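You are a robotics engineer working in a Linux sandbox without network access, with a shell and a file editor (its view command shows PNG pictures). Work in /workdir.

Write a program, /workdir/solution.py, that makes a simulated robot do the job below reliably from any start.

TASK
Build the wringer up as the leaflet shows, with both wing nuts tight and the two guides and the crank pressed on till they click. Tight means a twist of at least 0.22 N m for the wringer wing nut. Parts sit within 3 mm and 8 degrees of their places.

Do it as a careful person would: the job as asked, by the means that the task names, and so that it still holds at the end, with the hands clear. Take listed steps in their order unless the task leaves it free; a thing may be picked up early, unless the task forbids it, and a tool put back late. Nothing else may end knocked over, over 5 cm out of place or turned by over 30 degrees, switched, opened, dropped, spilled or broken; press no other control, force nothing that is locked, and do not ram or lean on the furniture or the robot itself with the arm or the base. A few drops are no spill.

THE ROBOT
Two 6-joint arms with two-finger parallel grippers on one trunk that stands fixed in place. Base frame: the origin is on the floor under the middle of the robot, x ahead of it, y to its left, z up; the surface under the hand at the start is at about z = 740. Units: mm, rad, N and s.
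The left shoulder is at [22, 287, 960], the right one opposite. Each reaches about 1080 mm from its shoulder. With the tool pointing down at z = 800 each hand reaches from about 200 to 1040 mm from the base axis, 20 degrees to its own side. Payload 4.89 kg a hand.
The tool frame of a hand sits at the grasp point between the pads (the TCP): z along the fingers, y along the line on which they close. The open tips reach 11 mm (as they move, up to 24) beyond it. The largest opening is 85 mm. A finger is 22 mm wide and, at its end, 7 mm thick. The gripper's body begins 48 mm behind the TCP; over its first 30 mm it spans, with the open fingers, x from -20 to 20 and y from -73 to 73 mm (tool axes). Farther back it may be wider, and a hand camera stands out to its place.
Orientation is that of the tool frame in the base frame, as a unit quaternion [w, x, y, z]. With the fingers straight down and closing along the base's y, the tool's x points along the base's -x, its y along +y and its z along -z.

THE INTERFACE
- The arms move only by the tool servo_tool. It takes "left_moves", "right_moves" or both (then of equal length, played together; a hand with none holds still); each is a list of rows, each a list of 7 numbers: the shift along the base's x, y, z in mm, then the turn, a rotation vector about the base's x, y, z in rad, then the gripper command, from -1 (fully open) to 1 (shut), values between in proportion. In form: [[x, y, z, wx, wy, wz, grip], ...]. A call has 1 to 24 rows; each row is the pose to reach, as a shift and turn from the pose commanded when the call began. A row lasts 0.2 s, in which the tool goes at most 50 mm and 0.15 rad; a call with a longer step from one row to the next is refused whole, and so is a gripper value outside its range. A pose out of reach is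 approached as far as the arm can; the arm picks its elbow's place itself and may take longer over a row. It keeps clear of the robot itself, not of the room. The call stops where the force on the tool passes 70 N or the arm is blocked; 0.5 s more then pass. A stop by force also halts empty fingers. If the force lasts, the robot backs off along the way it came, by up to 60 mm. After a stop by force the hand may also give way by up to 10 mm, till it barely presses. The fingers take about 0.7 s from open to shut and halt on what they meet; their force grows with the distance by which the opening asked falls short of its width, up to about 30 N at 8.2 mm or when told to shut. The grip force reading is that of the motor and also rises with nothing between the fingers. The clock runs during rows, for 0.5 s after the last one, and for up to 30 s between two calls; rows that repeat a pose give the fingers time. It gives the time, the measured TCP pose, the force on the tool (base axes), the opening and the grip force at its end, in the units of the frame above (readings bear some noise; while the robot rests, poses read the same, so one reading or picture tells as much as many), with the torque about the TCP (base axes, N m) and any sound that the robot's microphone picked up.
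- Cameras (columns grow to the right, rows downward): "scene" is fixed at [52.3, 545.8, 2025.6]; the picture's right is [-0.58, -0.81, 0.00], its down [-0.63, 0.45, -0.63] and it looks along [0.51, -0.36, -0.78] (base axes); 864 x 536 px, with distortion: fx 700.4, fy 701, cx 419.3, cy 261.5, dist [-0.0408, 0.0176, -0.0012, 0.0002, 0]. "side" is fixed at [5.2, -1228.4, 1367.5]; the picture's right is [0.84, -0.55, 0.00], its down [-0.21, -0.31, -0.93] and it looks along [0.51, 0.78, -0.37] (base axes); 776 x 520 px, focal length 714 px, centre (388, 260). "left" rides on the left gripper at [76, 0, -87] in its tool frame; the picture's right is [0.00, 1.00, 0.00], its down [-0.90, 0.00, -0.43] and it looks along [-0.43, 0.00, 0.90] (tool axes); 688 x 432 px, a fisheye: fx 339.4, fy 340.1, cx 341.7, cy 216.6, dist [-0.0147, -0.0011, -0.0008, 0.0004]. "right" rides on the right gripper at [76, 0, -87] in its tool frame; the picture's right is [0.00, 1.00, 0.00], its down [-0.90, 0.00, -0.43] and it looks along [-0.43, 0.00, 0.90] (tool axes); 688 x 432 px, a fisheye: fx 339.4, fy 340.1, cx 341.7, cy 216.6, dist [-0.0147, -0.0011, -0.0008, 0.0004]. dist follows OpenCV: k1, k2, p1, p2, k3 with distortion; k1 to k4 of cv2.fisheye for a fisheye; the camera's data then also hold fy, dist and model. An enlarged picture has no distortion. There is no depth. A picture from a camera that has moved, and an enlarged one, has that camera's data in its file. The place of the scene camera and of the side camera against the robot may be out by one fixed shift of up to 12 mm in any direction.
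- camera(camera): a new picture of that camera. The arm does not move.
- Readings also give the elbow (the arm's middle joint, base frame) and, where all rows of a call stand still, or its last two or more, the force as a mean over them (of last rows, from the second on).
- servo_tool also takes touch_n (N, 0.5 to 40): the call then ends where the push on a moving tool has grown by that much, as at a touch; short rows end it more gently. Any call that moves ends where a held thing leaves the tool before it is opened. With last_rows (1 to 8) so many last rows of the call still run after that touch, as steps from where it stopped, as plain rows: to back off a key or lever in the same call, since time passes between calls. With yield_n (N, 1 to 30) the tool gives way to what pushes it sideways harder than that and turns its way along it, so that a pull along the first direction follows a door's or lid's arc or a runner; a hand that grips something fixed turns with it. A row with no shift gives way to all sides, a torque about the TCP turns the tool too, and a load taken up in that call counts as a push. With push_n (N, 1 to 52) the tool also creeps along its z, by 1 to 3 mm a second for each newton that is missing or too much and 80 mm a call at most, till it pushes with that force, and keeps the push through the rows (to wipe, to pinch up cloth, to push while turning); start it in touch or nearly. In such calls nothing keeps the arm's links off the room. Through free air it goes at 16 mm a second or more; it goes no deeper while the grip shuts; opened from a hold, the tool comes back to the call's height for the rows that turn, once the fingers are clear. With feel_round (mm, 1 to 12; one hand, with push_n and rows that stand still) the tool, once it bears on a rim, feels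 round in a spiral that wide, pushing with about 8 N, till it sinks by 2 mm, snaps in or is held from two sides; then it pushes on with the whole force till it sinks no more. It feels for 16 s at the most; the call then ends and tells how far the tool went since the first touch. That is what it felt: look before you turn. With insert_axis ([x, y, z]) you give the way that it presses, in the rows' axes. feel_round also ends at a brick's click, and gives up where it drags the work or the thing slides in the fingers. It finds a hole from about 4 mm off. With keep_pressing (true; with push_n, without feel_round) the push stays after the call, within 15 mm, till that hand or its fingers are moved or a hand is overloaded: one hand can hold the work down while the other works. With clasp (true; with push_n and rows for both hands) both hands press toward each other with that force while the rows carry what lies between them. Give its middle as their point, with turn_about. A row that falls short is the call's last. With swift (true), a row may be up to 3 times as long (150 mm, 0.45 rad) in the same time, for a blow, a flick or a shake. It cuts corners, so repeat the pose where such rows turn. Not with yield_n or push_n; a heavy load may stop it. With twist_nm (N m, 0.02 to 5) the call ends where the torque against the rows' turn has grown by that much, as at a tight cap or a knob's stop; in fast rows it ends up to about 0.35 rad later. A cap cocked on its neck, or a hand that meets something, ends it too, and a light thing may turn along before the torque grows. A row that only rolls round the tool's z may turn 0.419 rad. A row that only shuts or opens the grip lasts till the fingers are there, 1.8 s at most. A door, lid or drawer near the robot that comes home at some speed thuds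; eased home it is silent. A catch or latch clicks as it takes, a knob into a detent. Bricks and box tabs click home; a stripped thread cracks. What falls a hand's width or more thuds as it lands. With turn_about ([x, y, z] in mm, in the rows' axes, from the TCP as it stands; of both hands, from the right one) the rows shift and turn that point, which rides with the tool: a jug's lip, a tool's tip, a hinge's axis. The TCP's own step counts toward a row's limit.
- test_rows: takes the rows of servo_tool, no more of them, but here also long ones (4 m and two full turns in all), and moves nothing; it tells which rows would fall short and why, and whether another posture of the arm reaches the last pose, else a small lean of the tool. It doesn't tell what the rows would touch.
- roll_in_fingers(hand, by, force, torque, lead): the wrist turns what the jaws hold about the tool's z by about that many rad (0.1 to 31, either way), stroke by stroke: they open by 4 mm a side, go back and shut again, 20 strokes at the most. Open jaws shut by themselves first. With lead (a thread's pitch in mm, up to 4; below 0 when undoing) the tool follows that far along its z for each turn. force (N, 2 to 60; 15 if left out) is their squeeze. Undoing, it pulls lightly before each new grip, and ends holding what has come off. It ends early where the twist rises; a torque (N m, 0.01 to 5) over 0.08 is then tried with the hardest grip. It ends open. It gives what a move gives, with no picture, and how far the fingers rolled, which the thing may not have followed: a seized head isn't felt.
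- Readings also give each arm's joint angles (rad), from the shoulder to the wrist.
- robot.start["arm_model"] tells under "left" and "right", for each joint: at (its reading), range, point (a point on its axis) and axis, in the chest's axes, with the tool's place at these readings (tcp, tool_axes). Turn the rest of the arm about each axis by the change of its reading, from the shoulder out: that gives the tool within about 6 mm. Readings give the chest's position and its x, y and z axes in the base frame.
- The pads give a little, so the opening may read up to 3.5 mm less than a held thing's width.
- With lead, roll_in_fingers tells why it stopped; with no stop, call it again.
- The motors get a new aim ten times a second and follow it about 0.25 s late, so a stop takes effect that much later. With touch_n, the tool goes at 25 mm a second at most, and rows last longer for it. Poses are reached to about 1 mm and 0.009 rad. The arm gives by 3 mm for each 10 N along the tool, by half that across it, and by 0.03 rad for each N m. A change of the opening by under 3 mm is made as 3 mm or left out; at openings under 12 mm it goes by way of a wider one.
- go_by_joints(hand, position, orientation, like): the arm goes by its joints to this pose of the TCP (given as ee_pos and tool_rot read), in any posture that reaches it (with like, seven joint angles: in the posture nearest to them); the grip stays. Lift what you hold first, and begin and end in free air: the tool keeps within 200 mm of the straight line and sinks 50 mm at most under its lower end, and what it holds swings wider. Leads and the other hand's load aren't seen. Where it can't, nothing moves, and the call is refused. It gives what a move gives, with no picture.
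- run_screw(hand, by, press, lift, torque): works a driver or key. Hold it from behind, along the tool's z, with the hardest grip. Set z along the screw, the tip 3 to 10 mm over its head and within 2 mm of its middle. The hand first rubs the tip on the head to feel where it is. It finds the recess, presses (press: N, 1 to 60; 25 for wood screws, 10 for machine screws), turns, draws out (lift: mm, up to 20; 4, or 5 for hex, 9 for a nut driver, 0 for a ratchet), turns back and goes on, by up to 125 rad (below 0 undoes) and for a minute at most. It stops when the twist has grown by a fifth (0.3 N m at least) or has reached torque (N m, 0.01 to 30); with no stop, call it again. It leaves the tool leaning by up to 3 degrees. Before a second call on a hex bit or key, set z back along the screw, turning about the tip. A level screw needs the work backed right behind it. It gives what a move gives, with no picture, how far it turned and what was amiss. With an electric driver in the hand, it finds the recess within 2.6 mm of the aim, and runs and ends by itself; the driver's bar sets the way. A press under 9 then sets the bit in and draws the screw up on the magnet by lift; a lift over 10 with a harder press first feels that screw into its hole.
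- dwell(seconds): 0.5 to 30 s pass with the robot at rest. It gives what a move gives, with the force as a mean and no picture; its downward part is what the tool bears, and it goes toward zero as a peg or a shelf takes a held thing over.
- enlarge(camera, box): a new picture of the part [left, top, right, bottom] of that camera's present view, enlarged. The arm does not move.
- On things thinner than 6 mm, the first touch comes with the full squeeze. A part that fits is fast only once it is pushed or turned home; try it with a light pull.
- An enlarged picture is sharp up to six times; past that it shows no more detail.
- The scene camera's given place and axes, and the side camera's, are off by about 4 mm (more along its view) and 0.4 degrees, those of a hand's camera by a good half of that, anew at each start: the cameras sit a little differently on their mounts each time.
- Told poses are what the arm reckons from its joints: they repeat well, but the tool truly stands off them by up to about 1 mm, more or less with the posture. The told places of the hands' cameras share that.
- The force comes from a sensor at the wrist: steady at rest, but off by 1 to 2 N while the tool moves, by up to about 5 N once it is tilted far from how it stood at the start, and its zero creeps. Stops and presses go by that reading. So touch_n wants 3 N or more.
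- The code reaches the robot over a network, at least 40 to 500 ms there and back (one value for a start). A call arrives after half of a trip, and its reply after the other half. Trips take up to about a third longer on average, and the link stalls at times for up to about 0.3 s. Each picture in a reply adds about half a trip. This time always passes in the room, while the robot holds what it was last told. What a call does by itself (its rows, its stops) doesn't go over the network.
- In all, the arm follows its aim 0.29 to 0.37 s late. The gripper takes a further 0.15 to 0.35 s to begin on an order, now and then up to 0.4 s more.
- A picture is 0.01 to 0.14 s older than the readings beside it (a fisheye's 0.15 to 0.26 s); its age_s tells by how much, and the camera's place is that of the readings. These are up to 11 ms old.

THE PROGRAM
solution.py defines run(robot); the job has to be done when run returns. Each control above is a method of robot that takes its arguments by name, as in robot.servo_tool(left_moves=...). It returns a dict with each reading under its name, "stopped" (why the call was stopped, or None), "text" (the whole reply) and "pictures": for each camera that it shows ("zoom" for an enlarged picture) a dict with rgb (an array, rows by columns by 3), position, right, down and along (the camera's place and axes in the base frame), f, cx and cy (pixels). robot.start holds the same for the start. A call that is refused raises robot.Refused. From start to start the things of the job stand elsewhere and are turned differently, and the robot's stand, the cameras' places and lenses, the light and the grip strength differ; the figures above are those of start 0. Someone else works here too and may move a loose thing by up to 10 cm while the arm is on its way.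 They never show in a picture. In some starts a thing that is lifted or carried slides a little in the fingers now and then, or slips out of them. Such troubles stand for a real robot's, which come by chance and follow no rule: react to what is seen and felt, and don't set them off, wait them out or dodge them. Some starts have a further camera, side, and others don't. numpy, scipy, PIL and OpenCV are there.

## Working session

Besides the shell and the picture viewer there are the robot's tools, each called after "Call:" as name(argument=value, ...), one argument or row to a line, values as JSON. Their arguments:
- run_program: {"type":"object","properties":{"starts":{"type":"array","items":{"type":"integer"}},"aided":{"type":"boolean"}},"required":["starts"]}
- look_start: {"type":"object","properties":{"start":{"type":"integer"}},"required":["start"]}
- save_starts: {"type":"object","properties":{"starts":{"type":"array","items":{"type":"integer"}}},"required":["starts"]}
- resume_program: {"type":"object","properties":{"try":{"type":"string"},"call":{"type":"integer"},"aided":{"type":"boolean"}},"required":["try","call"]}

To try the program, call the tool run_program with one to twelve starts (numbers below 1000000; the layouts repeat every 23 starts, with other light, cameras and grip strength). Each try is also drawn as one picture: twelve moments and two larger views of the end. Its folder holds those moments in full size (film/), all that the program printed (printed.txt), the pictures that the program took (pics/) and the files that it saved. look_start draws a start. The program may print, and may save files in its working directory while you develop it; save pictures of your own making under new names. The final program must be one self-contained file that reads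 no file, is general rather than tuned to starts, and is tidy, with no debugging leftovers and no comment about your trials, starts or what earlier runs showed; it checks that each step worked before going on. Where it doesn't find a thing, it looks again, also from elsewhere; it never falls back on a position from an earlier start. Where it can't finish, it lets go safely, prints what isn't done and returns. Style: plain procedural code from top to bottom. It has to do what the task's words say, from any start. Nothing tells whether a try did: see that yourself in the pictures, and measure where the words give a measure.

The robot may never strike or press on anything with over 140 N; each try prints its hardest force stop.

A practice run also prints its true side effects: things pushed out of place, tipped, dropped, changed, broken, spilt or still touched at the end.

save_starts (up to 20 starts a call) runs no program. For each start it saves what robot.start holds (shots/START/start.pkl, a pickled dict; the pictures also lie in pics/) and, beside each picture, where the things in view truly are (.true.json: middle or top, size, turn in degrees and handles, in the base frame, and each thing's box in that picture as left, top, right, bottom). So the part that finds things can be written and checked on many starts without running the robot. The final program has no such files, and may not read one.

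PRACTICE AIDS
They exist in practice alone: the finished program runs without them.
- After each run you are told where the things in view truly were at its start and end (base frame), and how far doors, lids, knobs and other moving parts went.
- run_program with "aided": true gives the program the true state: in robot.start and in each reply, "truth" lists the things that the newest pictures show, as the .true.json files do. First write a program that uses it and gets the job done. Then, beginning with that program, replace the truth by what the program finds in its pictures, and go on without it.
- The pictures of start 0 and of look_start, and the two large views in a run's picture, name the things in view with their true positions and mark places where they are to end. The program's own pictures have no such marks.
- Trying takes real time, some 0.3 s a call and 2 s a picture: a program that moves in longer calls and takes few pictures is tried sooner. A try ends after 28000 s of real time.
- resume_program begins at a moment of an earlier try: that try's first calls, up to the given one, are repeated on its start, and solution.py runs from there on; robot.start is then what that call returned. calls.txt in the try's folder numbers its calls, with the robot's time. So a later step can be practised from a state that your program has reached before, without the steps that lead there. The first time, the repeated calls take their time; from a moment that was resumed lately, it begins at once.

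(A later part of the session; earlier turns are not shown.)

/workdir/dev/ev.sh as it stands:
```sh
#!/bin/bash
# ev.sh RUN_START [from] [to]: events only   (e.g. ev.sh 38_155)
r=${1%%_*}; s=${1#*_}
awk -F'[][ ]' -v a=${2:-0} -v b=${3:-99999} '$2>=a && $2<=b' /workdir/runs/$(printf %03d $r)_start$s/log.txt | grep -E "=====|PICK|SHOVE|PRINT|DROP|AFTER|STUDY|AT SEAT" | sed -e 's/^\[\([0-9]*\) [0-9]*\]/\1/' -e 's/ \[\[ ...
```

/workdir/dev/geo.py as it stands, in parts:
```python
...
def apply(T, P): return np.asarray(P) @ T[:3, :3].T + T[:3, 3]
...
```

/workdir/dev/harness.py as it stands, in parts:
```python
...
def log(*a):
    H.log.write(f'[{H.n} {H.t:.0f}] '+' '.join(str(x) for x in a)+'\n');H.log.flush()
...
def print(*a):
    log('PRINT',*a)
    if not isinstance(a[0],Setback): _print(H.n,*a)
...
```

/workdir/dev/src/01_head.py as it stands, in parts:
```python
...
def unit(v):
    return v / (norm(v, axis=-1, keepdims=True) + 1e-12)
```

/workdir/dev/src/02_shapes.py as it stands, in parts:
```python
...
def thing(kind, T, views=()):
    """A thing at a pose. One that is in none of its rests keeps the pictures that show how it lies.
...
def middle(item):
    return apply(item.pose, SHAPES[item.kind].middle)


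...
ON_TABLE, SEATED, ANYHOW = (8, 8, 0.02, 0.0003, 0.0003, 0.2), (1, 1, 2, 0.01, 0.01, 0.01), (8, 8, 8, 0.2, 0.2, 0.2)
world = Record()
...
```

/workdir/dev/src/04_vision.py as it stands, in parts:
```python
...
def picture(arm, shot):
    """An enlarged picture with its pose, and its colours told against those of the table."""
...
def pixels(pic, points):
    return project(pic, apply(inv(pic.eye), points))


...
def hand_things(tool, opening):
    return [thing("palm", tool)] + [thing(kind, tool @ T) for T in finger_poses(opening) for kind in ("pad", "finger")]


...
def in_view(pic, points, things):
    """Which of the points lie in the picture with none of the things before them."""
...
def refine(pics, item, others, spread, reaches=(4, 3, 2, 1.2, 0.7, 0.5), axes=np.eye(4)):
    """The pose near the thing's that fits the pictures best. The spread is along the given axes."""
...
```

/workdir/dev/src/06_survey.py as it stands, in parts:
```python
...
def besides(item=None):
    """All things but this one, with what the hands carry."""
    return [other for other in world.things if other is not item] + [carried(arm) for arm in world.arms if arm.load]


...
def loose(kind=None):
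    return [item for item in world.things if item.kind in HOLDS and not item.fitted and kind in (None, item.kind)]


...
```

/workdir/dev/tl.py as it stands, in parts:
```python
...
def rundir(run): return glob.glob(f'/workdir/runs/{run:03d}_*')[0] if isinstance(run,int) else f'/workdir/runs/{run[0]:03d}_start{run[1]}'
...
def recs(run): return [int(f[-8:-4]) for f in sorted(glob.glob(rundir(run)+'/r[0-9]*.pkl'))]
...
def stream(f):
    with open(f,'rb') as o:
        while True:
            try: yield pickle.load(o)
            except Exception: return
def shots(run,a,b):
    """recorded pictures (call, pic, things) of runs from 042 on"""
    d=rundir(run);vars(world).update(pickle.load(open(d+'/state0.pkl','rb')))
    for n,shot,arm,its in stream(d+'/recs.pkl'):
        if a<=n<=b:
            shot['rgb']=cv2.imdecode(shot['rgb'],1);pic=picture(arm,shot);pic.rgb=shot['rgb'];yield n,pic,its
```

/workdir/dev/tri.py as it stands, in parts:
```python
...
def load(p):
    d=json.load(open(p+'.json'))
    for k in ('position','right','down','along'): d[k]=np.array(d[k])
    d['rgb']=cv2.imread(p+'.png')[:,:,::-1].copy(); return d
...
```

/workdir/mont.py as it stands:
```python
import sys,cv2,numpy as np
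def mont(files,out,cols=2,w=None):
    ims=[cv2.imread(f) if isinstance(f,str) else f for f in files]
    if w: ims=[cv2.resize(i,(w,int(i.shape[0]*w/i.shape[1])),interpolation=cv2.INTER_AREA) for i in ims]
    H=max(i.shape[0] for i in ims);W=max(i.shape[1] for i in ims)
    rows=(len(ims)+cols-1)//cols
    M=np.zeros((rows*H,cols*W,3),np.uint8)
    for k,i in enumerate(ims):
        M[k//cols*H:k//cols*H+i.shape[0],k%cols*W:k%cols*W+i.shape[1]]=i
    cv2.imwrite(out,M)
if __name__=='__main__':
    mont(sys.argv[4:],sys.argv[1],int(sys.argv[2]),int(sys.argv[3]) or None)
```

View /workdir/pics/m1.png

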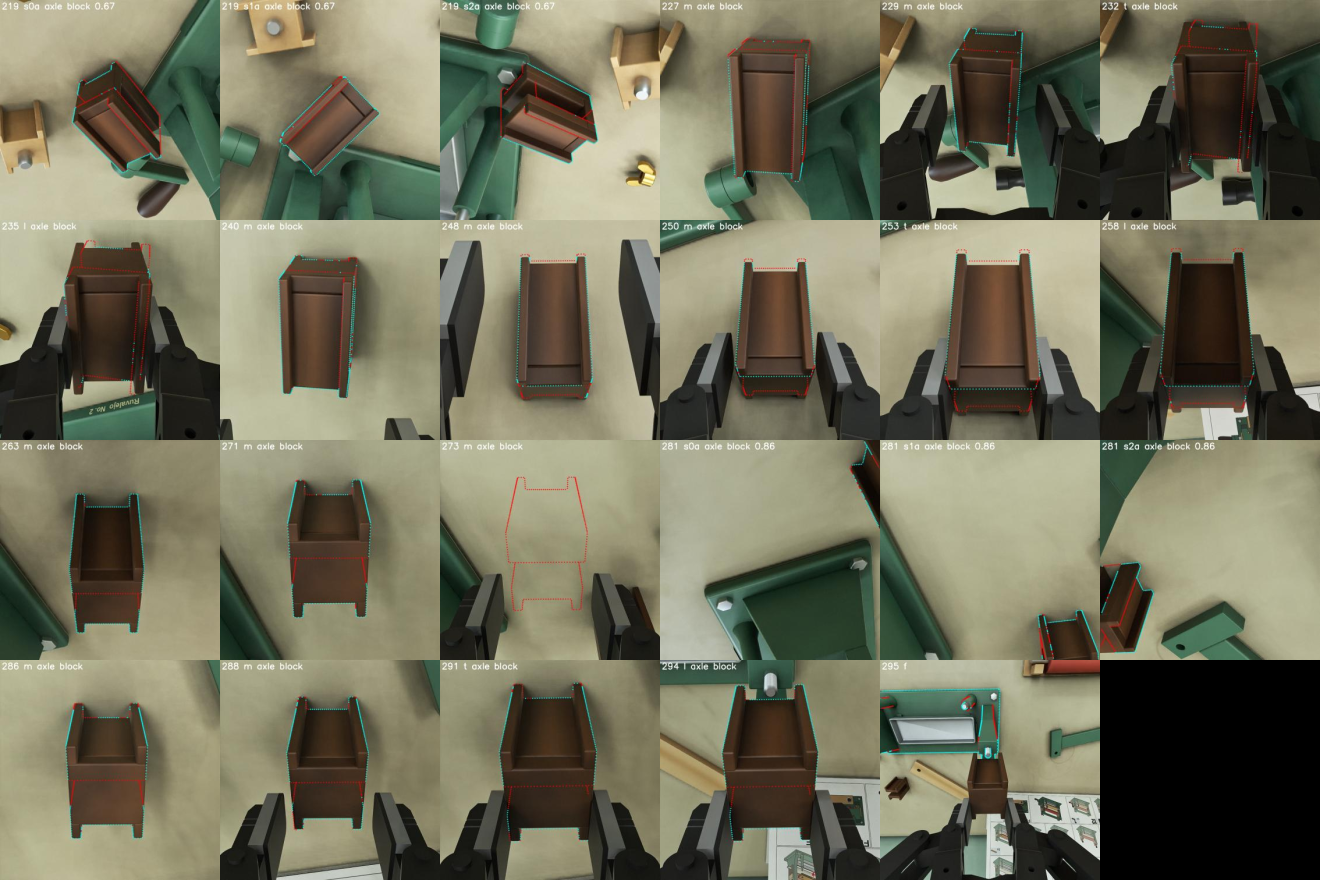

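```bash
cd /workdir; sed -n 1,408p dev/src/04_vision.py
```

```text
# ---------------------------------------------------------------- pictures

# The colours of known bodies that may pass for each colour in a picture.
PALE = (STEEL, CREAM, BLACK, SHINY)
PASSES_FOR = {GREEN: (GREEN, SHINY), WOOD: (WOOD, BROWN, BRASS, SHINY), BROWN: (BROWN, WOOD, RED), RED: (RED,),
              BRASS: (BRASS, WOOD), BLACK: (BLACK, STEEL, SHINY), STEEL: PALE, CREAM: PALE}


def camera_pose(shot):
    u, _, vt = np.linalg.svd(np.c_[shot["right"], shot["down"], shot["along"]])
    return pose(u @ vt, shot["position"])


def picture(arm, shot):
    """An enlarged picture with its pose, and its colours told against those of the table."""
    told = pose(camera_pose(shot)[:3, :3], arm.tool[:3, 3]) @ shift(*-inv(arm.mount)[:3, 3])
    rgb = cv2.GaussianBlur(shot["rgb"][..., :3].astype(np.float32), (0, 0), 1.0)
    r, g, b = np.moveaxis(np.log(rgb + 12), 2, 0)
    tint = np.dstack([(r + g + b) / 3, r - g - 0.45 * (g - b), g - b])
    some = tint[::4, ::4][rgb[::4, ::4].max(2) < 250]
    if arm.table_tint is None:
        yellowish = some[(some[:, 0] > 4.3) & (abs(some[:, 1]) < 0.1) & (some[:, 2] > 0.08)]
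        table = np.median(yellowish if len(yellowish) else some, axis=0)
        if len(yellowish) > 0.15 * len(some):
            arm.table_tint = table
    else:
        table = arm.table_tint
    for _ in range(2):
        alike = some[(abs(some - table) < (0.6, 0.045, 0.06)).all(1)]
        if len(alike) > 0.1 * len(some):
            table = np.median(alike, axis=0)
    return Record(told=told, eye=told @ arm.camera_error, f=shot["f"],
                  centre=np.array([shot["cx"], shot["cy"]]) - 0.4, size=np.array(rgb.shape[1::-1]),
                  tint=tint - table, lab=cv2.cvtColor(rgb / 255, cv2.COLOR_RGB2Lab),
                  tool=arm.tool, opening=arm.opening)


def likeness(tint, colour):
    """How well each pixel fits the colour, from 0 to 1."""
    def over(value, limit, width):
        return np.clip((value - limit) / width + 0.5, 0, 1)

    light, red, yellow = np.moveaxis(tint, -1, 0)
    if colour == GREEN:
        return over(-red, 0.17, 0.2) * over(-yellow, -0.3, 0.1)
    if colour == WOOD:
        return over(yellow + 0.7 * red, 0.09, 0.07) * over(-yellow, -0.38, 0.1) * over(-abs(red - 0.05), -0.09, 0.05)
    if colour == BROWN:
        return over(red - 0.2 * yellow, 0.105, 0.07) * over(-red, -0.45, 0.1) * over(-light, 0.2, 0.2)
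    if colour == SHINY:
        return np.full_like(light, 0.7)
    if colour == BRASS:
        return over(yellow + 0.2 * np.maximum(light, 0), 0.28, 0.2)
    if colour == RED:
        return over(red, 0.4, 0.25)
    plain = over(-abs(red), -0.095, 0.06)
    if colour == BLACK:
        grey = over(-yellow, 0.06, 0.06) * over(-light, 0.25, 0.25)
        return plain * np.maximum(grey, over(-light, 1.0, 0.3) * over(-yellow, -0.08, 0.06))
    if colour == STEEL:
        return plain * over(-yellow, 0.08, 0.08) * over(light, -1.1, 0.3)
    if colour == CREAM:
        pale = plain * over(-yellow, -0.08, 0.06) * over(light, -1.1, 0.3)
        return pale * (0.45 + 0.55 * over(0.25 * light - yellow, 0.07, 0.06))
    return plain * over(-abs(yellow), -0.09, 0.04) * over(light, -0.9, 0.2)


def project(pic, points):
    """Pixels of points that are given in the camera's axes."""
    return points[..., :2] / np.maximum(points[..., 2:], 5) * pic.f + pic.centre


def pixels(pic, points):
    return project(pic, apply(inv(pic.eye), points))


def on_level(pic, uv, z):
    """Where the rays of these pixels meet the level z."""
    uv = np.atleast_2d(uv)
    rays = np.c_[(uv - pic.centre) / pic.f, np.ones(len(uv))] @ pic.eye[:3, :3].T
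    return pic.eye[:3, 3] + rays * (z - pic.eye[2, 3]) / np.minimum(rays[:, 2:], -1e-3)


def hand_things(tool, opening):
    return [thing("palm", tool)] + [thing(kind, tool @ T) for T in finger_poses(opening) for kind in ("pad", "finger")]


def polygons(pic, item):
    """The bodies of a thing as the picture shows them: (colour, polygon), the farthest first."""
    form, T = SHAPES[item.kind], inv(pic.eye) @ item.pose
    bodies = sorted(zip(form.colours, (apply(T, hull) for hull in form.hulls)), key=lambda b: -norm(b[1].mean(0)))
    return [(colour, cv2.convexHull(project(pic, points).astype(np.float32))[:, 0])
            for colour, points in bodies if points[:, 2].max() > 5]


def fill(image, polygon, value):
    cv2.fillConvexPoly(image, np.round(polygon * 16).astype(np.int32), int(value), cv2.LINE_8, 4)


def covered(pic, items, grow=0, colours=range(10)):
    """The mask of the pixels that these things cover with bodies of these colours."""
    mask = np.zeros(pic.size[::-1], np.uint8)
    for item in items:
        for colour, polygon in polygons(pic, item):
            if colour in colours:
                fill(mask, polygon, 1)
    return cv2.dilate(mask, np.ones((2 * grow + 1,) * 2)) > 0


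def hidden(points, eye, form):
    """Which of the points the shape hides from the eye, all in the shape's axes."""
    rays = unit(eye - points)
    out = np.zeros(len(points), bool)
    near = np.flatnonzero(norm(np.cross(form.middle - points, rays), axis=1) < form.radius)
    for planes in form.planes if len(near) else ():
        slope = rays[near] @ planes[:, :3].T + 1e-9
        t = -(points[near] @ planes[:, :3].T + planes[:, 3] + 0.05) / slope
        leave = np.minimum(np.where(slope > 0, t, 1e9).min(1), norm(eye - points[near], axis=1))
        out[near] |= leave > np.where(slope < 0, t, 0).max(1).clip(0)
    return out


def in_view(pic, points, things):
    """Which of the points lie in the picture with none of the things before them."""
    seen = apply(inv(pic.eye), points)
    uv = project(pic, seen)
    free = (uv > 4).all(1) & (uv < pic.size - 5).all(1) & (seen[:, 2] > 20)
    for item in things:
        M = inv(item.pose)
        free[free] = ~hidden(apply(M, points[free]), apply(M, pic.eye[:3, 3]), SHAPES[item.kind])
    return free


def outline(pic, kind, T, others):
    """The visible outline of a shape at T in the camera's axes: points, pixels, outward normals, colours."""
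    form = SHAPES[kind]
    sight = inv(T)[:3, 3] - form.points
    i = np.flatnonzero(((sight * form.face1).sum(1) * (sight * form.face2).sum(1) < 0) & (form.colour != SHINY))
    i = i[in_view(pic, apply(pic.eye @ T, form.points[i]), [thing(kind, pic.eye @ T)] + others)]
    points = form.points[i]
    uv = project(pic, apply(T, points))
    normal = unit(project(pic, apply(T, points + 0.1 * form.along[i])) - uv)[:, ::-1] * (1, -1)
    outward = project(pic, apply(T, points + 0.1 * (form.face1[i] + form.face2[i]))) - uv
    return points, uv, normal * np.sign((normal * outward).sum(1))[:, None], form.colour[i]


def find_edges(pic, uv, normal, colours, reach):
    """How far along each normal the body's colour ends, and how clear that edge is."""
    gap = int(np.clip(reach.mean(), 5, 8))
    steps = np.arange(-np.ceil(reach.max()) - gap / 2, np.ceil(reach.max()) + gap / 2 + 0.1, 0.5)
    tint = lab = 0
    for aside in (-1.5, 0, 1.5):
        at = (uv + aside * normal[:, ::-1] * (1, -1))[:, None] + steps[:, None] * normal[:, None]
        at = at.astype(np.float32)
        tint = tint + cv2.remap(pic.tint, at, None, cv2.INTER_LINEAR, borderMode=cv2.BORDER_REPLICATE) / 3
        lab = lab + cv2.remap(pic.lab, at, None, cv2.INTER_LINEAR, borderMode=cv2.BORDER_REPLICATE) / 3
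    like = np.zeros(tint.shape[:2])
    for colour in set(colours):
        like[colours == colour] = likeness(tint[colours == colour], colour)
    slope = norm((lab[:, gap + 2:2 - gap] - lab[:, gap - 2:-gap - 2]) * (0.5, 1, 1), axis=2)
    inner, outer = like[:, :-2 * gap], like[:, 2 * gap:]
    merit = np.sqrt(slope) * np.maximum(inner - outer, 0.5 * np.minimum(inner, 0.5) * (colours == CREAM)[:, None])
    steps = steps[gap:-gap]
    peak = (slope >= np.roll(slope, 1, 1)) & (slope > np.roll(slope, -1, 1))
    peak[:, [0, -1]] = False
    best = (merit * peak * np.exp(-(steps / reach[:, None]) ** 2)).argmax(1).clip(1, len(steps) - 2)
    row = np.arange(len(uv))
    a, b, c = (slope[row, best + k] for k in (-1, 0, 1))
    offset = steps[best] + 0.25 * ((a - c) / (a + c - 2 * b - 1e-6)).clip(-1, 1)
    return offset, ((merit * peak)[row, best] / 0.7 - 0.2).clip(0, 1)


def adjust(sightings, spread, reaches, start=None):
    """Fits unknowns of the given spread so that outlines fall on the pictures' edges.

    A sighting is (picture, kind, function from the unknowns to the pose in the camera's axes,
    things that may hide it). Gives the unknowns and the share of the outlines that agrees.
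    """
    spread = np.array(spread, float)
    x = np.zeros(len(spread)) if start is None else start.copy()
    agree = [0]
    for reach in reaches:
        normal_matrix, pull, agree = np.eye(len(x)), -x / spread, []
        for pic, kind, placed, others in sightings:
            T = placed(x)
            points, uv, normal, colours = outline(pic, kind, T, others)
            if len(points) < 5:
                continue
            scale = pic.f / apply(T, points)[:, 2]
            span = np.minimum(reach * scale + 2, 60)
            offset, weight = find_edges(pic, uv, normal, colours, span)
            agree += list((weight > 0.2) & (abs(offset) < 1 + 0.5 * scale))
            weight = weight / (1 + (offset / (0.5 * span)) ** 2) / (1.5 + 0.3 * scale)
            J = np.array([((project(pic, apply(placed(x + 1e-3 * step), points)) - uv) * normal).sum(1) * 1e3
                          for step in np.diag(spread)]) * weight
            normal_matrix += J @ J.T
            pull = pull + J @ (offset * weight)
        x += spread * np.linalg.solve(normal_matrix, pull)
    return x, sum(agree) / max(len(agree), 20)


def refine(pics, item, others, spread, reaches=(4, 3, 2, 1.2, 0.7, 0.5), axes=np.eye(4)):
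    """The pose near the thing's that fits the pictures best. The spread is along the given axes."""
    about = pose(axes[:3, :3], middle(item))
    rest = inv(about) @ item.pose
    sightings = [(pic, item.kind, lambda x, M=inv(pic.eye) @ about: M @ motion(x) @ rest,
                  others + hand_things(pic.tool, pic.opening)) for pic in pics]
    x, agree = adjust(sightings, spread, reaches)
    return about @ motion(x) @ rest, agree


def blind_mask(pic, others):
    return covered(pic, others + hand_things(pic.tool, pic.opening), 2)


def explained(pic, colour, others):
    """The mask of the pixels where the hand or other known things may show this colour."""
    return covered(pic, others, 2, PASSES_FOR[colour]) | blind_mask(pic, [other for other in others if other.kind == "leaflet"])


def colour_match(pic, item, others):
    """The share of the thing that is in plain view, and the share of that which has its colours."""
    form, likes = SHAPES[item.kind], []
    for colour, points in zip(form.colours, form.inner):
        points = apply(item.pose, points)
        u, v = pixels(pic, points[in_view(pic, points, others + hand_things(pic.tool, pic.opening))]).astype(int).T
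        likes += list(likeness(pic.tint[v, u], colour))
    return len(likes) / sum(map(len, form.inner)), sum(likes) / max(len(likes), 1)


def match_poses(pic, kind, guesses, reach, blind):
    """Slides each guess over the picture by up to reach mm. Gives (score, pose), the best first."""
    form = SHAPES[kind]
    centre = apply(guesses[0], form.middle)
    cell = np.clip(form.radius / 24, 1, max(2.5, form.radius / 60))
    zoom = min(1, apply(inv(pic.eye), centre)[2] / pic.f / cell)
    slack = int(reach / cell) + 2
    drawn = [[(c, (p + 0.5) * zoom - 0.5) for c, p in polygons(pic, thing(kind, T))] for T in guesses]
    every = np.vstack([p for bodies in drawn for _, p in bodies]).clip(-pic.size * zoom, 2 * pic.size * zoom)
    low = np.floor(every.min(0)) - 5
    size = (every.max(0) + 6 - low).astype(int)
    crop = np.c_[np.eye(2), slack - low]

    def shrunk(image):
        small = cv2.resize(image.astype(np.float32), None, fx=zoom, fy=zoom, interpolation=cv2.INTER_AREA)
        return cv2.warpAffine(small, crop, tuple(size + 2 * slack), flags=cv2.INTER_NEAREST)

    free = shrunk(~blind)
    like = {colour: shrunk(likeness(pic.tint, colour) * ~blind) for colour in set(form.colours)}
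    found = []
    for T, bodies in zip(guesses, drawn):
        labels = np.zeros(size[::-1], np.uint8)
        for colour, polygon in bodies:
            fill(labels, polygon - low, colour)
        inside = (labels > 0).astype(np.float32)
        score = -0.7 * cv2.matchTemplate(free, inside, cv2.TM_CCORR)
        for colour in like:
            body = (labels == colour).astype(np.float32)
            rim = cv2.dilate(body, np.ones((7, 7))) * (1 - inside)
            score += cv2.matchTemplate(like[colour], 1.7 * body - 0.7 * rim, cv2.TM_CCORR)
        _, top, _, at = cv2.minMaxLoc(score)
        old = apply(T, form.middle)
        new = on_level(pic, pixels(pic, old) + (np.array(at) - slack) / zoom, old[2])[0]
        found.append((top / max(inside.sum(), 1), shift(*(new - old)) @ T))
    return sorted(found, key=lambda entry: -entry[0])


def rated(pic, kind, T, others):
    """Fits a guess of how a thing rests on the table to the picture. Gives a score from 0 to 1, and the thing."""
    form = SHAPES[kind]
    wide = max(3, form.radius / 12)
    T, agree = refine([pic], thing(kind, T), others, ON_TABLE, (wide, wide, wide / 2, 1.5, 1, 0.6))
    share, match = colour_match(pic, thing(kind, T), others)
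    overlap = np.mean(gaps(placed_balls(T, form.balls), others, 1) < -1)
    return (agree + match) / 2 * min(1, share / 0.7) - min(0.25, 2 * overlap), thing(kind, T)


def best_of(*entries):
    return max(entries, key=lambda entry: entry[0], default=(0, None))


def recognise(pic, kinds, uv, reach, others):
    """The thing of one of these kinds that lies near the pixel, with its score."""
    blind = blind_mask(pic, [other for other in others if other.kind not in ("rack", "frame")])
    results = []
    for kind in kinds:
        form, found = SHAPES[kind], []
        for rest, yaws, doubt in RESTS[kind]:
            height = world.table_z + apply(rest, form.middle)[2]
            x, y, _ = on_level(pic, uv, height)[0]
            guesses = [shift(x, y, world.table_z) @ turn("z", yaw) @ rest for yaw in yaws]
            found += [(score - doubt, doubt, T) for score, T in match_poses(pic, kind, guesses, reach, blind)[:3]]
        found.sort(key=lambda entry: -entry[0])
        for score, doubt, T in found[:8]:
            if score > max(0.15, found[0][0] - 0.2):
                T = match_poses(pic, kind, [T], reach / 2, blind)[0][1]
                score, item = rated(pic, kind, T, others)
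                results.append((score - doubt, item))
    return best_of(*results)


def over_table(points):
    return ((points[..., :2] > world.table[0] + 6) & (points[..., :2] < world.table[1] - 6)).all(-1)


def table_mask(pic):
    """The mask of the pixels that have the table behind them."""
    rows, columns = np.indices(pic.size[::-1] // 4) * 4
    inside = over_table(on_level(pic, np.c_[columns.ravel(), rows.ravel()], world.table_z)).reshape(rows.shape)
    return cv2.resize(inside.astype(np.uint8), tuple(pic.size), interpolation=cv2.INTER_NEAREST) > 0


def colour_votes(pic, colour, others):
    """For each pixel, how much it speaks for a further thing of that colour there, or against one."""
    like = likeness(pic.tint, colour)
    fresh = ~explained(pic, colour, others) * np.where(table_mask(pic), 1, 0.15)
    votes = like * fresh - (1 - like) * np.where(blind_mask(pic, others), 0.1, 1)
    return np.pad(cv2.GaussianBlur(votes.astype(np.float32), (0, 0), 1.5)[1:-1, 1:-1], 1)


def any_poses(pics, kind, low, high, others):
    """Poses of a part, turned in any way and within a box, at which all pictures show its colours.

    Random poses are bettered by ever smaller random steps. A flat part is taken to be the right way up.
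    """
    form, rng = SHAPES[kind], np.random.default_rng(0)
    points, colours = np.vstack(form.inner), np.repeat(form.colours, [len(inner) for inner in form.inner])
    centre, some = points.mean(0), rng.permutation(len(points))[:70]
    points, (colours, layers) = points[some] - centre, np.unique(colours[some], return_inverse=True)
    votes = [np.array([colour_votes(pic, colour, others) for colour in colours]) for pic in pics]

    def tally(spots, layers):
        total = -2.0 * len(pics) * (spots[..., 2] < world.table_z)
        for pic, maps in zip(pics, votes):
            u, v = np.moveaxis(pixels(pic, spots).clip(0, pic.size - 1).astype(int), -1, 0)
            total = total + maps[layers, v, u]
        return total

    def merit(turns, spots):
        return tally(points @ np.swapaxes(turns.as_matrix(), 1, 2) + spots[:, None], layers).mean(1)

    grid = rng.uniform(low, high, (max(20000, int(np.prod(np.subtract(high, low)) / 6 ** 3)), 3))
    seeds = np.array([grid[np.argsort(-tally(grid, layer))[:300]] for layer in range(len(colours))])
    turns, anchors = Rotation.random(6000, rng), rng.integers(len(points), size=6000)
    spots = seeds[layers[anchors], rng.integers(300, size=6000)] - turns.apply(points[anchors])
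    best = np.argsort(-merit(turns, spots))[:200]
    for step in np.geomspace(1, 0.1, 16):
        sizes = step * (np.arange(8 * len(best)) >= len(best))[:, None]
        noise = rng.normal(size=(2, len(sizes), 3)) * sizes * (rng.random((2, len(sizes), 1)) < 0.7)
        turns = Rotation.from_rotvec(0.3 * noise[0]) * turns[np.tile(best, 8)]
        spots = spots[np.tile(best, 8)] + (3 + form.radius / 15) * noise[1]
        merits = merit(turns, spots)
        best = merits.reshape(8, -1).argmax(0) * len(best) + np.arange(len(best))
    found = []
    for k in best[np.argsort(-merits[best])]:
        T = pose(turns[k].as_matrix(), spots[k])
        T = T @ (DOWN if len(RESTS[kind]) == 1 and T[2, 2] < 0 else UPRIGHT) @ shift(*-centre)
        if len(found) < 8 and merits[k] > 0.5 * merits.max() > 0.1 and all(
                apart(kind, S, nearest_alike(kind, T, S)) > form.radius / 3 for S in found):
            found.append(T)
    return found


def weighed(pics, kind, T, others, spread):
    """Fits a guess to those pictures that show it best. Gives a score from 0 to 1, and the thing.

    The score is low for a thing that is seen from one side only, lies within another, or bears on nothing.
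    """
    form = SHAPES[kind]
    pics = sorted(pics, key=lambda pic: -colour_match(pic, thing(kind, T), others)[0] / norm(pic.eye[:3, 3] - T[:3, 3]))[:4]
    wide = max(4, form.radius / 12)
    T, agree = refine(pics, thing(kind, T), others, spread, (wide, wide, wide, wide / 2, 1.5, 1, 0.6))
    shares, matches = np.array([colour_match(pic, thing(kind, T), others) for pic in pics]).T
    balls = placed_balls(T, form.balls)
    room = np.minimum(gaps(balls, others, 8), balls[:, 2] - world.table_z)
    score = (agree + shares @ matches / max(shares.sum(), 0.01)) / 2 * min(1, 0.5 + (shares.sum() - shares.max()) / 0.4)
    score -= min(0.25, 2 * np.mean(room < -2)) + 0.25 * (room.min() > 7 or not over_table(apply(T, form.middle)))
    return score, thing(kind, T, () if spread is ON_TABLE else pics)


def long_end_right(pic, roller):
    """Whether the picture shows the cream roller's long axle at the end where its pose has it."""
    votes = 0
    for side in SIDES:
        line = apply(roller.pose, [(0, 0, side * z) for z in range(AXLE_END - 21, AXLE_END - 4)])
        aside = unit(np.cross(roller.pose[:3, 2], line[0] - pic.eye[:3, 3]))
        strip = line[:, None] + np.linspace(-8, 8, 17)[:, None] * aside
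        if in_view(pic, strip.reshape(-1, 3), hand_things(pic.tool, pic.opening) + [world.frame]).all():
            bands = np.median(cv2.remap(pic.tint, pixels(pic, strip).astype(np.float32), None, cv2.INTER_LINEAR), axis=0)
            votes += side * (norm(np.diff(bands, axis=0), axis=1).sum() - 0.8)
    return votes >= 0


def patches(pic, colour, known, least):
    """Areas and middle pixels of the patches of a colour on the table that no known thing explains."""
    mask = (table_mask(pic) & (likeness(pic.tint, colour) > 0.5) & ~known).astype(np.uint8)
    mask = cv2.morphologyEx(cv2.morphologyEx(mask, cv2.MORPH_OPEN, np.ones((3, 3))), cv2.MORPH_CLOSE, np.ones((5, 5)))
    found = []
    for left, top, width, height, area in cv2.connectedComponentsWithStats(mask)[2][1:]:
        uv = np.array([left + width / 2, top + height / 2])
        scale = pic.f / apply(inv(pic.eye), on_level(pic, uv, world.table_z))[0, 2]
        if area / scale ** 2 > least:
            found.append((area / scale ** 2, uv))
    return sorted(found, key=lambda entry: -entry[0])
```

```bash
cd /workdir/dev; cat tl.py | head -50; for s in ../runs/043_start2*; do n=${s##*start}; ./ev.sh 43_$n | awk -v n=$n '/=====/{if(j!=""&&d>0)printf "%s:%s d%d p%d c%d | ", n,j,d,p,$1-c0; j=$3;d=0;p=0;c0=$1} /DROP/{d++} /PICK|SHOVE/{p++} END{if(d>0)printf "%s:%s d%d p%d c%d", n,j,d,p,$1-c0; print ""}' | sed -e "s/$n://g" -e "s/^/$n: /"; done
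```

```text
import sys,json,glob,os
sys.path.insert(0,'/workdir')
from mont import mont
exec(''.join(open(f).read() for f in sorted(glob.glob('/workdir/dev/src/*.py'))))
np.set_printoptions(precision=2,suppress=True,linewidth=200)
KIND={'drip trough':'trough','forked axle block':'axle block','cream driven roller':'cream roller','red top roller':'red roller','pale pressure block':'pressure block','steel coil spring':'spring','green top yoke':'yoke','beech feed board':'feed board','wringer wing nut':'wing nut','black cloth guide':'guide','wringer crank':'crank'}
def true_pose(t):
    k=KIND[t['name']];T=shift(*t['centre'])@turn('z',t['yaw'])
    if k=='wing nut': T=T@turn('x',90)
    if k=='guide': T=T@turn('y',94)
    if k=='crank': T=T@turn('x',86)
    if 'roller' in k: T=shift(*t['centre'])@turn('x',90)
    return k,T@shift(*-SHAPES[k].middle)
def raw(p):
    d=json.load(open(p+'.json'))
    for k in ('position','right','down','along'): d[k]=np.array(d[k])
    d['rgb']=cv2.imread(p+'.png')[:,:,::-1].copy(); return d
def fake_arm(name): return Record(name=name,table_tint=None,camera_error=np.eye(4))
def loadpic(p,arm):
    d=raw(p);q=d[arm.name+'_tool_rot'];arm.tool=pose(Rotation.from_quat(q[1:]+q[:1]).as_matrix(),d[arm.name+'_ee_pos']);arm.opening=d[arm.name+'_opening']
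    pic=picture(arm,d);pic.rgb=d['rgb'];return pic
def overlay(pic,items,others=[],text=''):
    im=pic.rgb[:,:,::-1].copy()
    for it in items:
        P,uv,n,c=outline(pic,it.kind,inv(pic.eye)@it.pose,others+(hand_things(pic.tool,pic.opening) if it.kind!='pad' else []))
        if len(P)<3: continue
        o,w=find_edges(pic,uv,n,c,np.full(len(P),4.))
        for a,b in zip(uv,w): cv2.circle(im,(int(a[0]*8),int(a[1]*8)),10,(255,255,0) if b>.2 else (0,0,255),-1,cv2.LINE_AA,3)
    cv2.putText(im,text,(5,30),0,1,(255,255,255),2);return im
def classes(pic):
    cols=np.array([(150,200,200),(0,160,0),(0,128,255),(40,60,140),(0,0,0),(0,255,255),(255,150,0),(0,0,255),(255,255,255),(255,0,255)],np.uint8)
    return cols[np.argmax([likeness(pic.tint,c)*(.9 if c in(STEEL,CREAM) else 1) for c in range(9)]+[np.full(pic.tint.shape[:2],.3)],0)]
def layout(i):
    seen={}
    for f in glob.glob(f'/workdir/shots/{i}/pics/*.true.json'):
        d=json.load(open(f)); d=d if isinstance(d,list) else d.get('things',d)
        for t in d: seen[(t['name'],tuple(t['centre']))]=t
    return list(seen.values())
import pickle
def rundir(run): return glob.glob(f'/workdir/runs/{run:03d}_*')[0] if isinstance(run,int) else f'/workdir/runs/{run[0]:03d}_start{run[1]}'
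def rec(run,n):
    """a recorded picture of a run: pic, arm; sets world.things"""
    d=rundir(run)
    st=sorted(glob.glob(d+'/state*.pkl'))
    if st: vars(world).update(pickle.load(open(st[0],'rb')))
    else: world.table_z=740;world.table=np.array([[500,-1400],[1150,1400]])
    shot,arm,world.things=pickle.load(open(f'{d}/r{n:04d}.pkl','rb'))
    shot['rgb']=cv2.imread(f'{d}/r{n:04d}.png')[:,:,::-1].copy()
    if world.things: world.frame=world.things[0]
    pic=picture(arm,shot);pic.rgb=shot['rgb'];return pic,arm
200: 0 d2 p6 c135 | 1 d2 p5 c90 | 9 d2 p3 c102 | 11 d2 p6 c156 | 13 d2 p5 c120 | 14 d2 p3 c80 | 
201: 2 d2 p4 c92 | 4 d1 p1 c26 | 5 d1 p2 c51 | 7 d2 p3 c61 | 8 d1 p4 c76 | 9 d2 p5 c497 | 13 d2 p7 c158 | 14 d1 p4 c100 | 15 d2 p7 c161
202: 0 d2 p5 c108 | 2 d1 p2 c46 | 5 d2 p4 c95 | 6 d1 p2 c45 | 8 d2 p4 c84 | 10 d2 p6 c195 | 12 d2 p5 c203 | 13 d2 p6 c215 | 14 d1 p3 c122 | 15 d2 p5 c198
203: 0 d2 p5 c105 | 1 d1 p5 c104 | 3 d2 p21 c471 | 10 d2 p5 c123 | 11 d1 p3 c76 | 12 d2 p14 c457 | 
204: 0 d2 p3 c70 | 3 d1 p2 c50 | 4 d1 p1 c63 | 10 d2 p5 c143 | 11 d1 p4 c98 | 12 d2 p19 c460 | 13 d1 p4 c96 | 15 d2 p7 c161
205: 1 d2 p3 c79 | 2 d2 p4 c91 | 6 d2 p3 c70 | 8 d2 p4 c85 | 10 d1 p4 c114 | 13 d1 p3 c81 | 14 d2 p6 c134 | 15 d1 p4 c83
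206: 1 d1 p2 c46 | 2 d2 p9 c192 | 4 d1 p2 c50 | 7 d1 p2 c53 | 10 d2 p5 c116 | 11 d1 p3 c78 | 12 d1 p5 c129 | 13 d2 p4 c145 | 15 d2 p7 c154
207: 1 d2 p2 c85 | 9 d2 p7 c696 | 12 d1 p3 c79 | 14 d2 p4 c104 | 
208: 0 d1 p2 c44 | 4 d1 p2 c50 | 5 d1 p2 c46 | 8 d1 p1 c43 | 10 d1 p4 c96 | 11 d1 p3 c80 | 12 d1 p3 c78 | 13 d2 p7 c152 | 15 d2 p6 c142
209: 2 d2 p4 c87 | 3 d2 p3 c85 | 4 d2 p2 c83 | 9 d2 p4 c144 | 11 d1 p3 c86 | 12 d1 p2 c62 | 13 d2 p6 c170 | 
210: 1 d1 p2 c44 | 5 d2 p3 c70 | 6 d2 p6 c130 | 8 d2 p5 c94 | 10 d2 p5 c115 | 11 d1 p4 c99 | 12 d2 p4 c100 | 13 d2 p5 c119 | 14 d2 p7 c163 | 15 d2 p5 c121
211: 0 d1 p4 c102 | 1 d2 p5 c123 | 2 d2 p5 c110 | 4 d2 p3 c86 | 6 d2 p4 c91 | 7 d2 p5 c121 | 8 d1 p4 c83 | 9 d2 p5 c111 | 10 d1 p3 c86 | 12 d1 p2 c59 | 13 d2 p5 c117 | 15 d2 p7 c165
```

```bash
cd /workdir/dev; ./ev.sh 43_204 573 1040 | grep -vE "wing nut|STUDY" | cut -c1-150 | head -34
```

```text
573 out of calls
573 out of calls
573 ===== 12 feed board
932 PICK feed board [953 215 746] left 5.7 last
947 DROP feed board [723 35] h 188 v [-5 -29 -141]
948 the feed board slipped out of the fingers
960 AFTER ['feed board'] still [] [(['feed', 'board'], [678, 41, 766], -110, 169)]
960 PICK feed board [679 41 766] left 9.4 
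979 PICK feed board [871 273 746] left 5.6 last
988 DROP feed board [811 221] h 45 v [-60 -53 64]
989 the feed board slipped out of the fingers
1001 AFTER ['feed board'] still [] [(['feed', 'board'], [823, 231, 746], -76, 180)]
1001 PICK feed board [824 231 746] left 5.6 last
1033 ===== 13 guide
1033 PICK guide [934 -420 751] right 4.5 
```

```bash
cd /workdir/dev; sed -n 50,80p tl.py; cat > t26.py <<'EOF'
# slot contrast on the axle block's visible end faces, peg banding on the pressure block
from tl import *
import re
def bands(pic,item,strip):
    P=apply(item.pose,strip)
    if not in_view(pic,P.reshape(-1,3),[item]+hand_things(pic.tool,pic.opening)).all(): return None
    return np.median(cv2.remap(pic.tint,pixels(pic,P).astype(np.float32),None,cv2.INTER_LINEAR),axis=0)
for s in range(200,212):
    d=rundir((43,s));ms=[(int(m[1]),m[2]) for m in re.finditer(r'\[(\d+) \d+\] measure (axle block) ',open(d+'/log.txt').read())]
    out=[]
    for n,kind in ms:
        try: (pic,arm),=[x[-2:] for x in shots((43,s),n,n)]
        except Exception as e: continue
        it=min(loose(kind),key=lambda t:norm(pixels(pic,middle(t))-pic.size/2))
        T,ag=refine([pic],it,besides(it),ON_TABLE,(6,4,3,2,1.2,.7,.5));it=thing(kind,T)
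        if ag<.4: continue
        for z,sg in((57.1,1),(-.1,-1)):
            strip=np.array([[(x,y,z) for y in np.arange(-12,12.1,1)] for x in np.arange(-10,10.1,2)])
            c=sg*unit(apply(inv(T),pic.eye[:3,3])-(0,0,z))[2]
            b=bands(pic,it,strip)
            if b is not None: out.append(f"{n}{'TB'[sg<0]}{'u' if T[2,2]>.9 else 's'} c{c:.1f} {norm(np.diff(b,axis=0),axis=1).sum():.2f}")
    print(s,' | '.join(out))
EOF
python3 t26.py
```

```text
    pic=picture(arm,shot);pic.rgb=shot['rgb'];return pic,arm
def recs(run): return [int(f[-8:-4]) for f in sorted(glob.glob(rundir(run)+'/r[0-9]*.pkl'))]
def mm(v): return np.round(v*np.array([1,1,1,57.3,57.3,57.3]),2)
def stream(f):
    with open(f,'rb') as o:
        while True:
            try: yield pickle.load(o)
            except Exception: return
def shots(run,a,b):
    """recorded pictures (call, pic, things) of runs from 042 on"""
    d=rundir(run);vars(world).update(pickle.load(open(d+'/state0.pkl','rb')))
    for n,shot,arm,its in stream(d+'/recs.pkl'):
        if a<=n<=b:
            shot['rgb']=cv2.imdecode(shot['rgb'],1);pic=picture(arm,shot);pic.rgb=shot['rgb'];yield n,pic,its
200 257Tu c0.9 3.13 | 259Tu c0.7 2.77
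201 104Tu c0.8 3.03 | 120Tu c0.9 2.84 | 122Tu c0.7 2.46
202 197Tu c0.9 3.27 | 199Tu c0.8 3.23 | 219Tu c0.9 2.62 | 221Tu c0.8 2.36
203 201Tu c0.8 3.32 | 203Tu c0.7 2.97 | 306Tu c0.8 2.76 | 308Tu c0.7 2.19
204 158Tu c0.8 3.03 | 160Tu c0.7 2.47 | 178Tu c0.9 3.35 | 180Tu c0.8 3.03
205 145Tu c0.8 3.09 | 147Tu c0.7 2.43
206 112Tu c0.8 3.24 | 114Tu c0.6 2.30 | 138Tu c0.7 3.07 | 140Tu c0.5 2.71
207 128Tu c0.8 2.93 | 130Tu c0.7 2.34 | 201Tu c0.8 3.49 | 203Tu c0.7 2.53
208 146Tu c0.9 3.07 | 148Tu c0.7 2.54 | 168Tu c0.9 3.25 | 170Tu c0.8 2.82
209 137Tu c0.7 2.72 | 139Tu c0.6 2.57 | 162Tu c0.9 3.65 | 164Tu c0.8 3.21
210 171Tu c0.9 2.94 | 173Tu c0.8 2.41 | 195Tu c0.8 3.55 | 197Tu c0.5 3.53
211 199Tu c0.9 3.25 | 201Tu c0.8 3.16 | 226Tu c0.9 3.00
```

```bash
cd /workdir/dev; cat > t26.py <<'EOF'
# slot contrast on the axle block's visible end faces, peg banding on the pressure block
from tl import *
import re
def bands(pic,item,strip):
    P=apply(item.pose,strip)
    if not in_view(pic,P.reshape(-1,3),[item]+hand_things(pic.tool,pic.opening)).all(): return None
    return np.median(cv2.remap(pic.tint,pixels(pic,P).astype(np.float32),None,cv2.INTER_LINEAR),axis=0)
for s in range(200,212):
    d=rundir((43,s));ms={int(m[1]):m[2] for m in re.finditer(r'\[(\d+) \d+\] measure (\w+ block) ',open(d+'/log.txt').read())}
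    out=[];out2=[]
    vars(world).update(pickle.load(open(d+'/state0.pkl','rb')))
    for n,shot,arm,its in stream(d+'/recs.pkl'):
        if n not in ms: continue
        kind=ms[n];world.things=its;shot['rgb']=cv2.imdecode(shot['rgb'],1);pic=picture(arm,shot)
        it=min(loose(kind),key=lambda t:norm(pixels(pic,middle(t))-pic.size/2))
        T,ag=refine([pic],it,besides(it),ON_TABLE,(6,4,3,2,1.2,.7,.5));it=thing(kind,T)
        if ag<.4: continue
        if kind=='axle block':
          for z,sg in((57.1,1),(-.1,-1)):
            strip=np.array([[(x,y,z) for y in np.arange(-12,12.1,1)] for x in np.arange(-10,10.1,2)])
            c=sg*unit(apply(inv(T),pic.eye[:3,3])-(0,0,z))[2]
            b=bands(pic,it,strip)
            if b is not None:
                v=norm(np.diff(b,axis=0),axis=1).sum()
                if not(sg>0 and T[2,2]>.9 and v>2): out.append(f"{n}{'TB'[sg<0]}{'u' if T[2,2]>.9 else 's'} c{c:.1f} {v:.2f}")
        elif T[2,2]<.9: out2.append(f'{n} {T[2,:3].round(1)}')
    print(s,' | '.join(out),'   PRESS',*out2)
EOF
python3 t26.py
```

```text
200 281Ts c0.2 1.76 | 283Ts c0.3 2.98    PRESS
201 163Bs c1.0 1.93 | 165Bs c0.8 2.88 | 189Ts c0.1 1.70 | 191Ts c0.2 2.59    PRESS
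202     PRESS 331 [ 0. -0. -1.] 333 [-0. -0. -1.] 359 [-1. -0. -0.] 361 [-1. -0. -0.]
203 227Ts c0.2 0.90 | 229Ts c0.4 0.29 | 240Ts c0.3 0.16 | 248Ts c0.2 1.02 | 250Ts c0.3 1.32 | 263Tu c0.7 0.40 | 271Tu c0.9 0.35 | 286Tu c0.9 0.30 | 288Tu c0.8 0.40    PRESS
204     PRESS
205 212Bs c0.2 0.27 | 214Bs c0.3 0.40 | 238Ts c0.1 1.65 | 240Ts c0.2 1.61    PRESS
206 161Ts c0.0 1.37 | 163Ts c0.1 2.22 | 207Ts c0.1 1.73 | 209Ts c0.2 2.26 | 231Ts c0.1 1.57 | 233Ts c0.2 2.75 | 263Bs c0.1 0.16 | 265Bs c0.3 0.74    PRESS
207     PRESS
208     PRESS
209 185Bs c0.1 0.25 | 187Bs c0.2 0.31    PRESS
210 216Ts c0.0 1.55 | 218Ts c0.1 2.17    PRESS 365 [-1.  0.  0.] 367 [-1.  0. -0.] 379 [ 0. -1. -0.] 388 [ 0. -1. -0.] 390 [ 0. -1. -0.] 409 [-0.   0.5 -0.8] 411 [ 0.   0.5 -0.8] 430 [-0.   0.5 -0.8] 432 [-0.   0.5 -0.8] 445 [ 0.  1. -0.] 449 [-0.  1. -0.] 451 [-0.  1. -0.]
211 322Ts c0.7 2.29 | 324Ts c1.0 1.87    PRESS 564 [-1. -0. -0.] 566 [-1. -0.  0.] 590 [-1. -0. -0.] 592 [-1. -0.  0.] 614 [ 0.   0.5 -0.8] 616 [ 0.   0.5 -0.8] 628 [-0.  1.  0.] 632 [-0.  1.  0.] 634 [0. 1. 0.]
```

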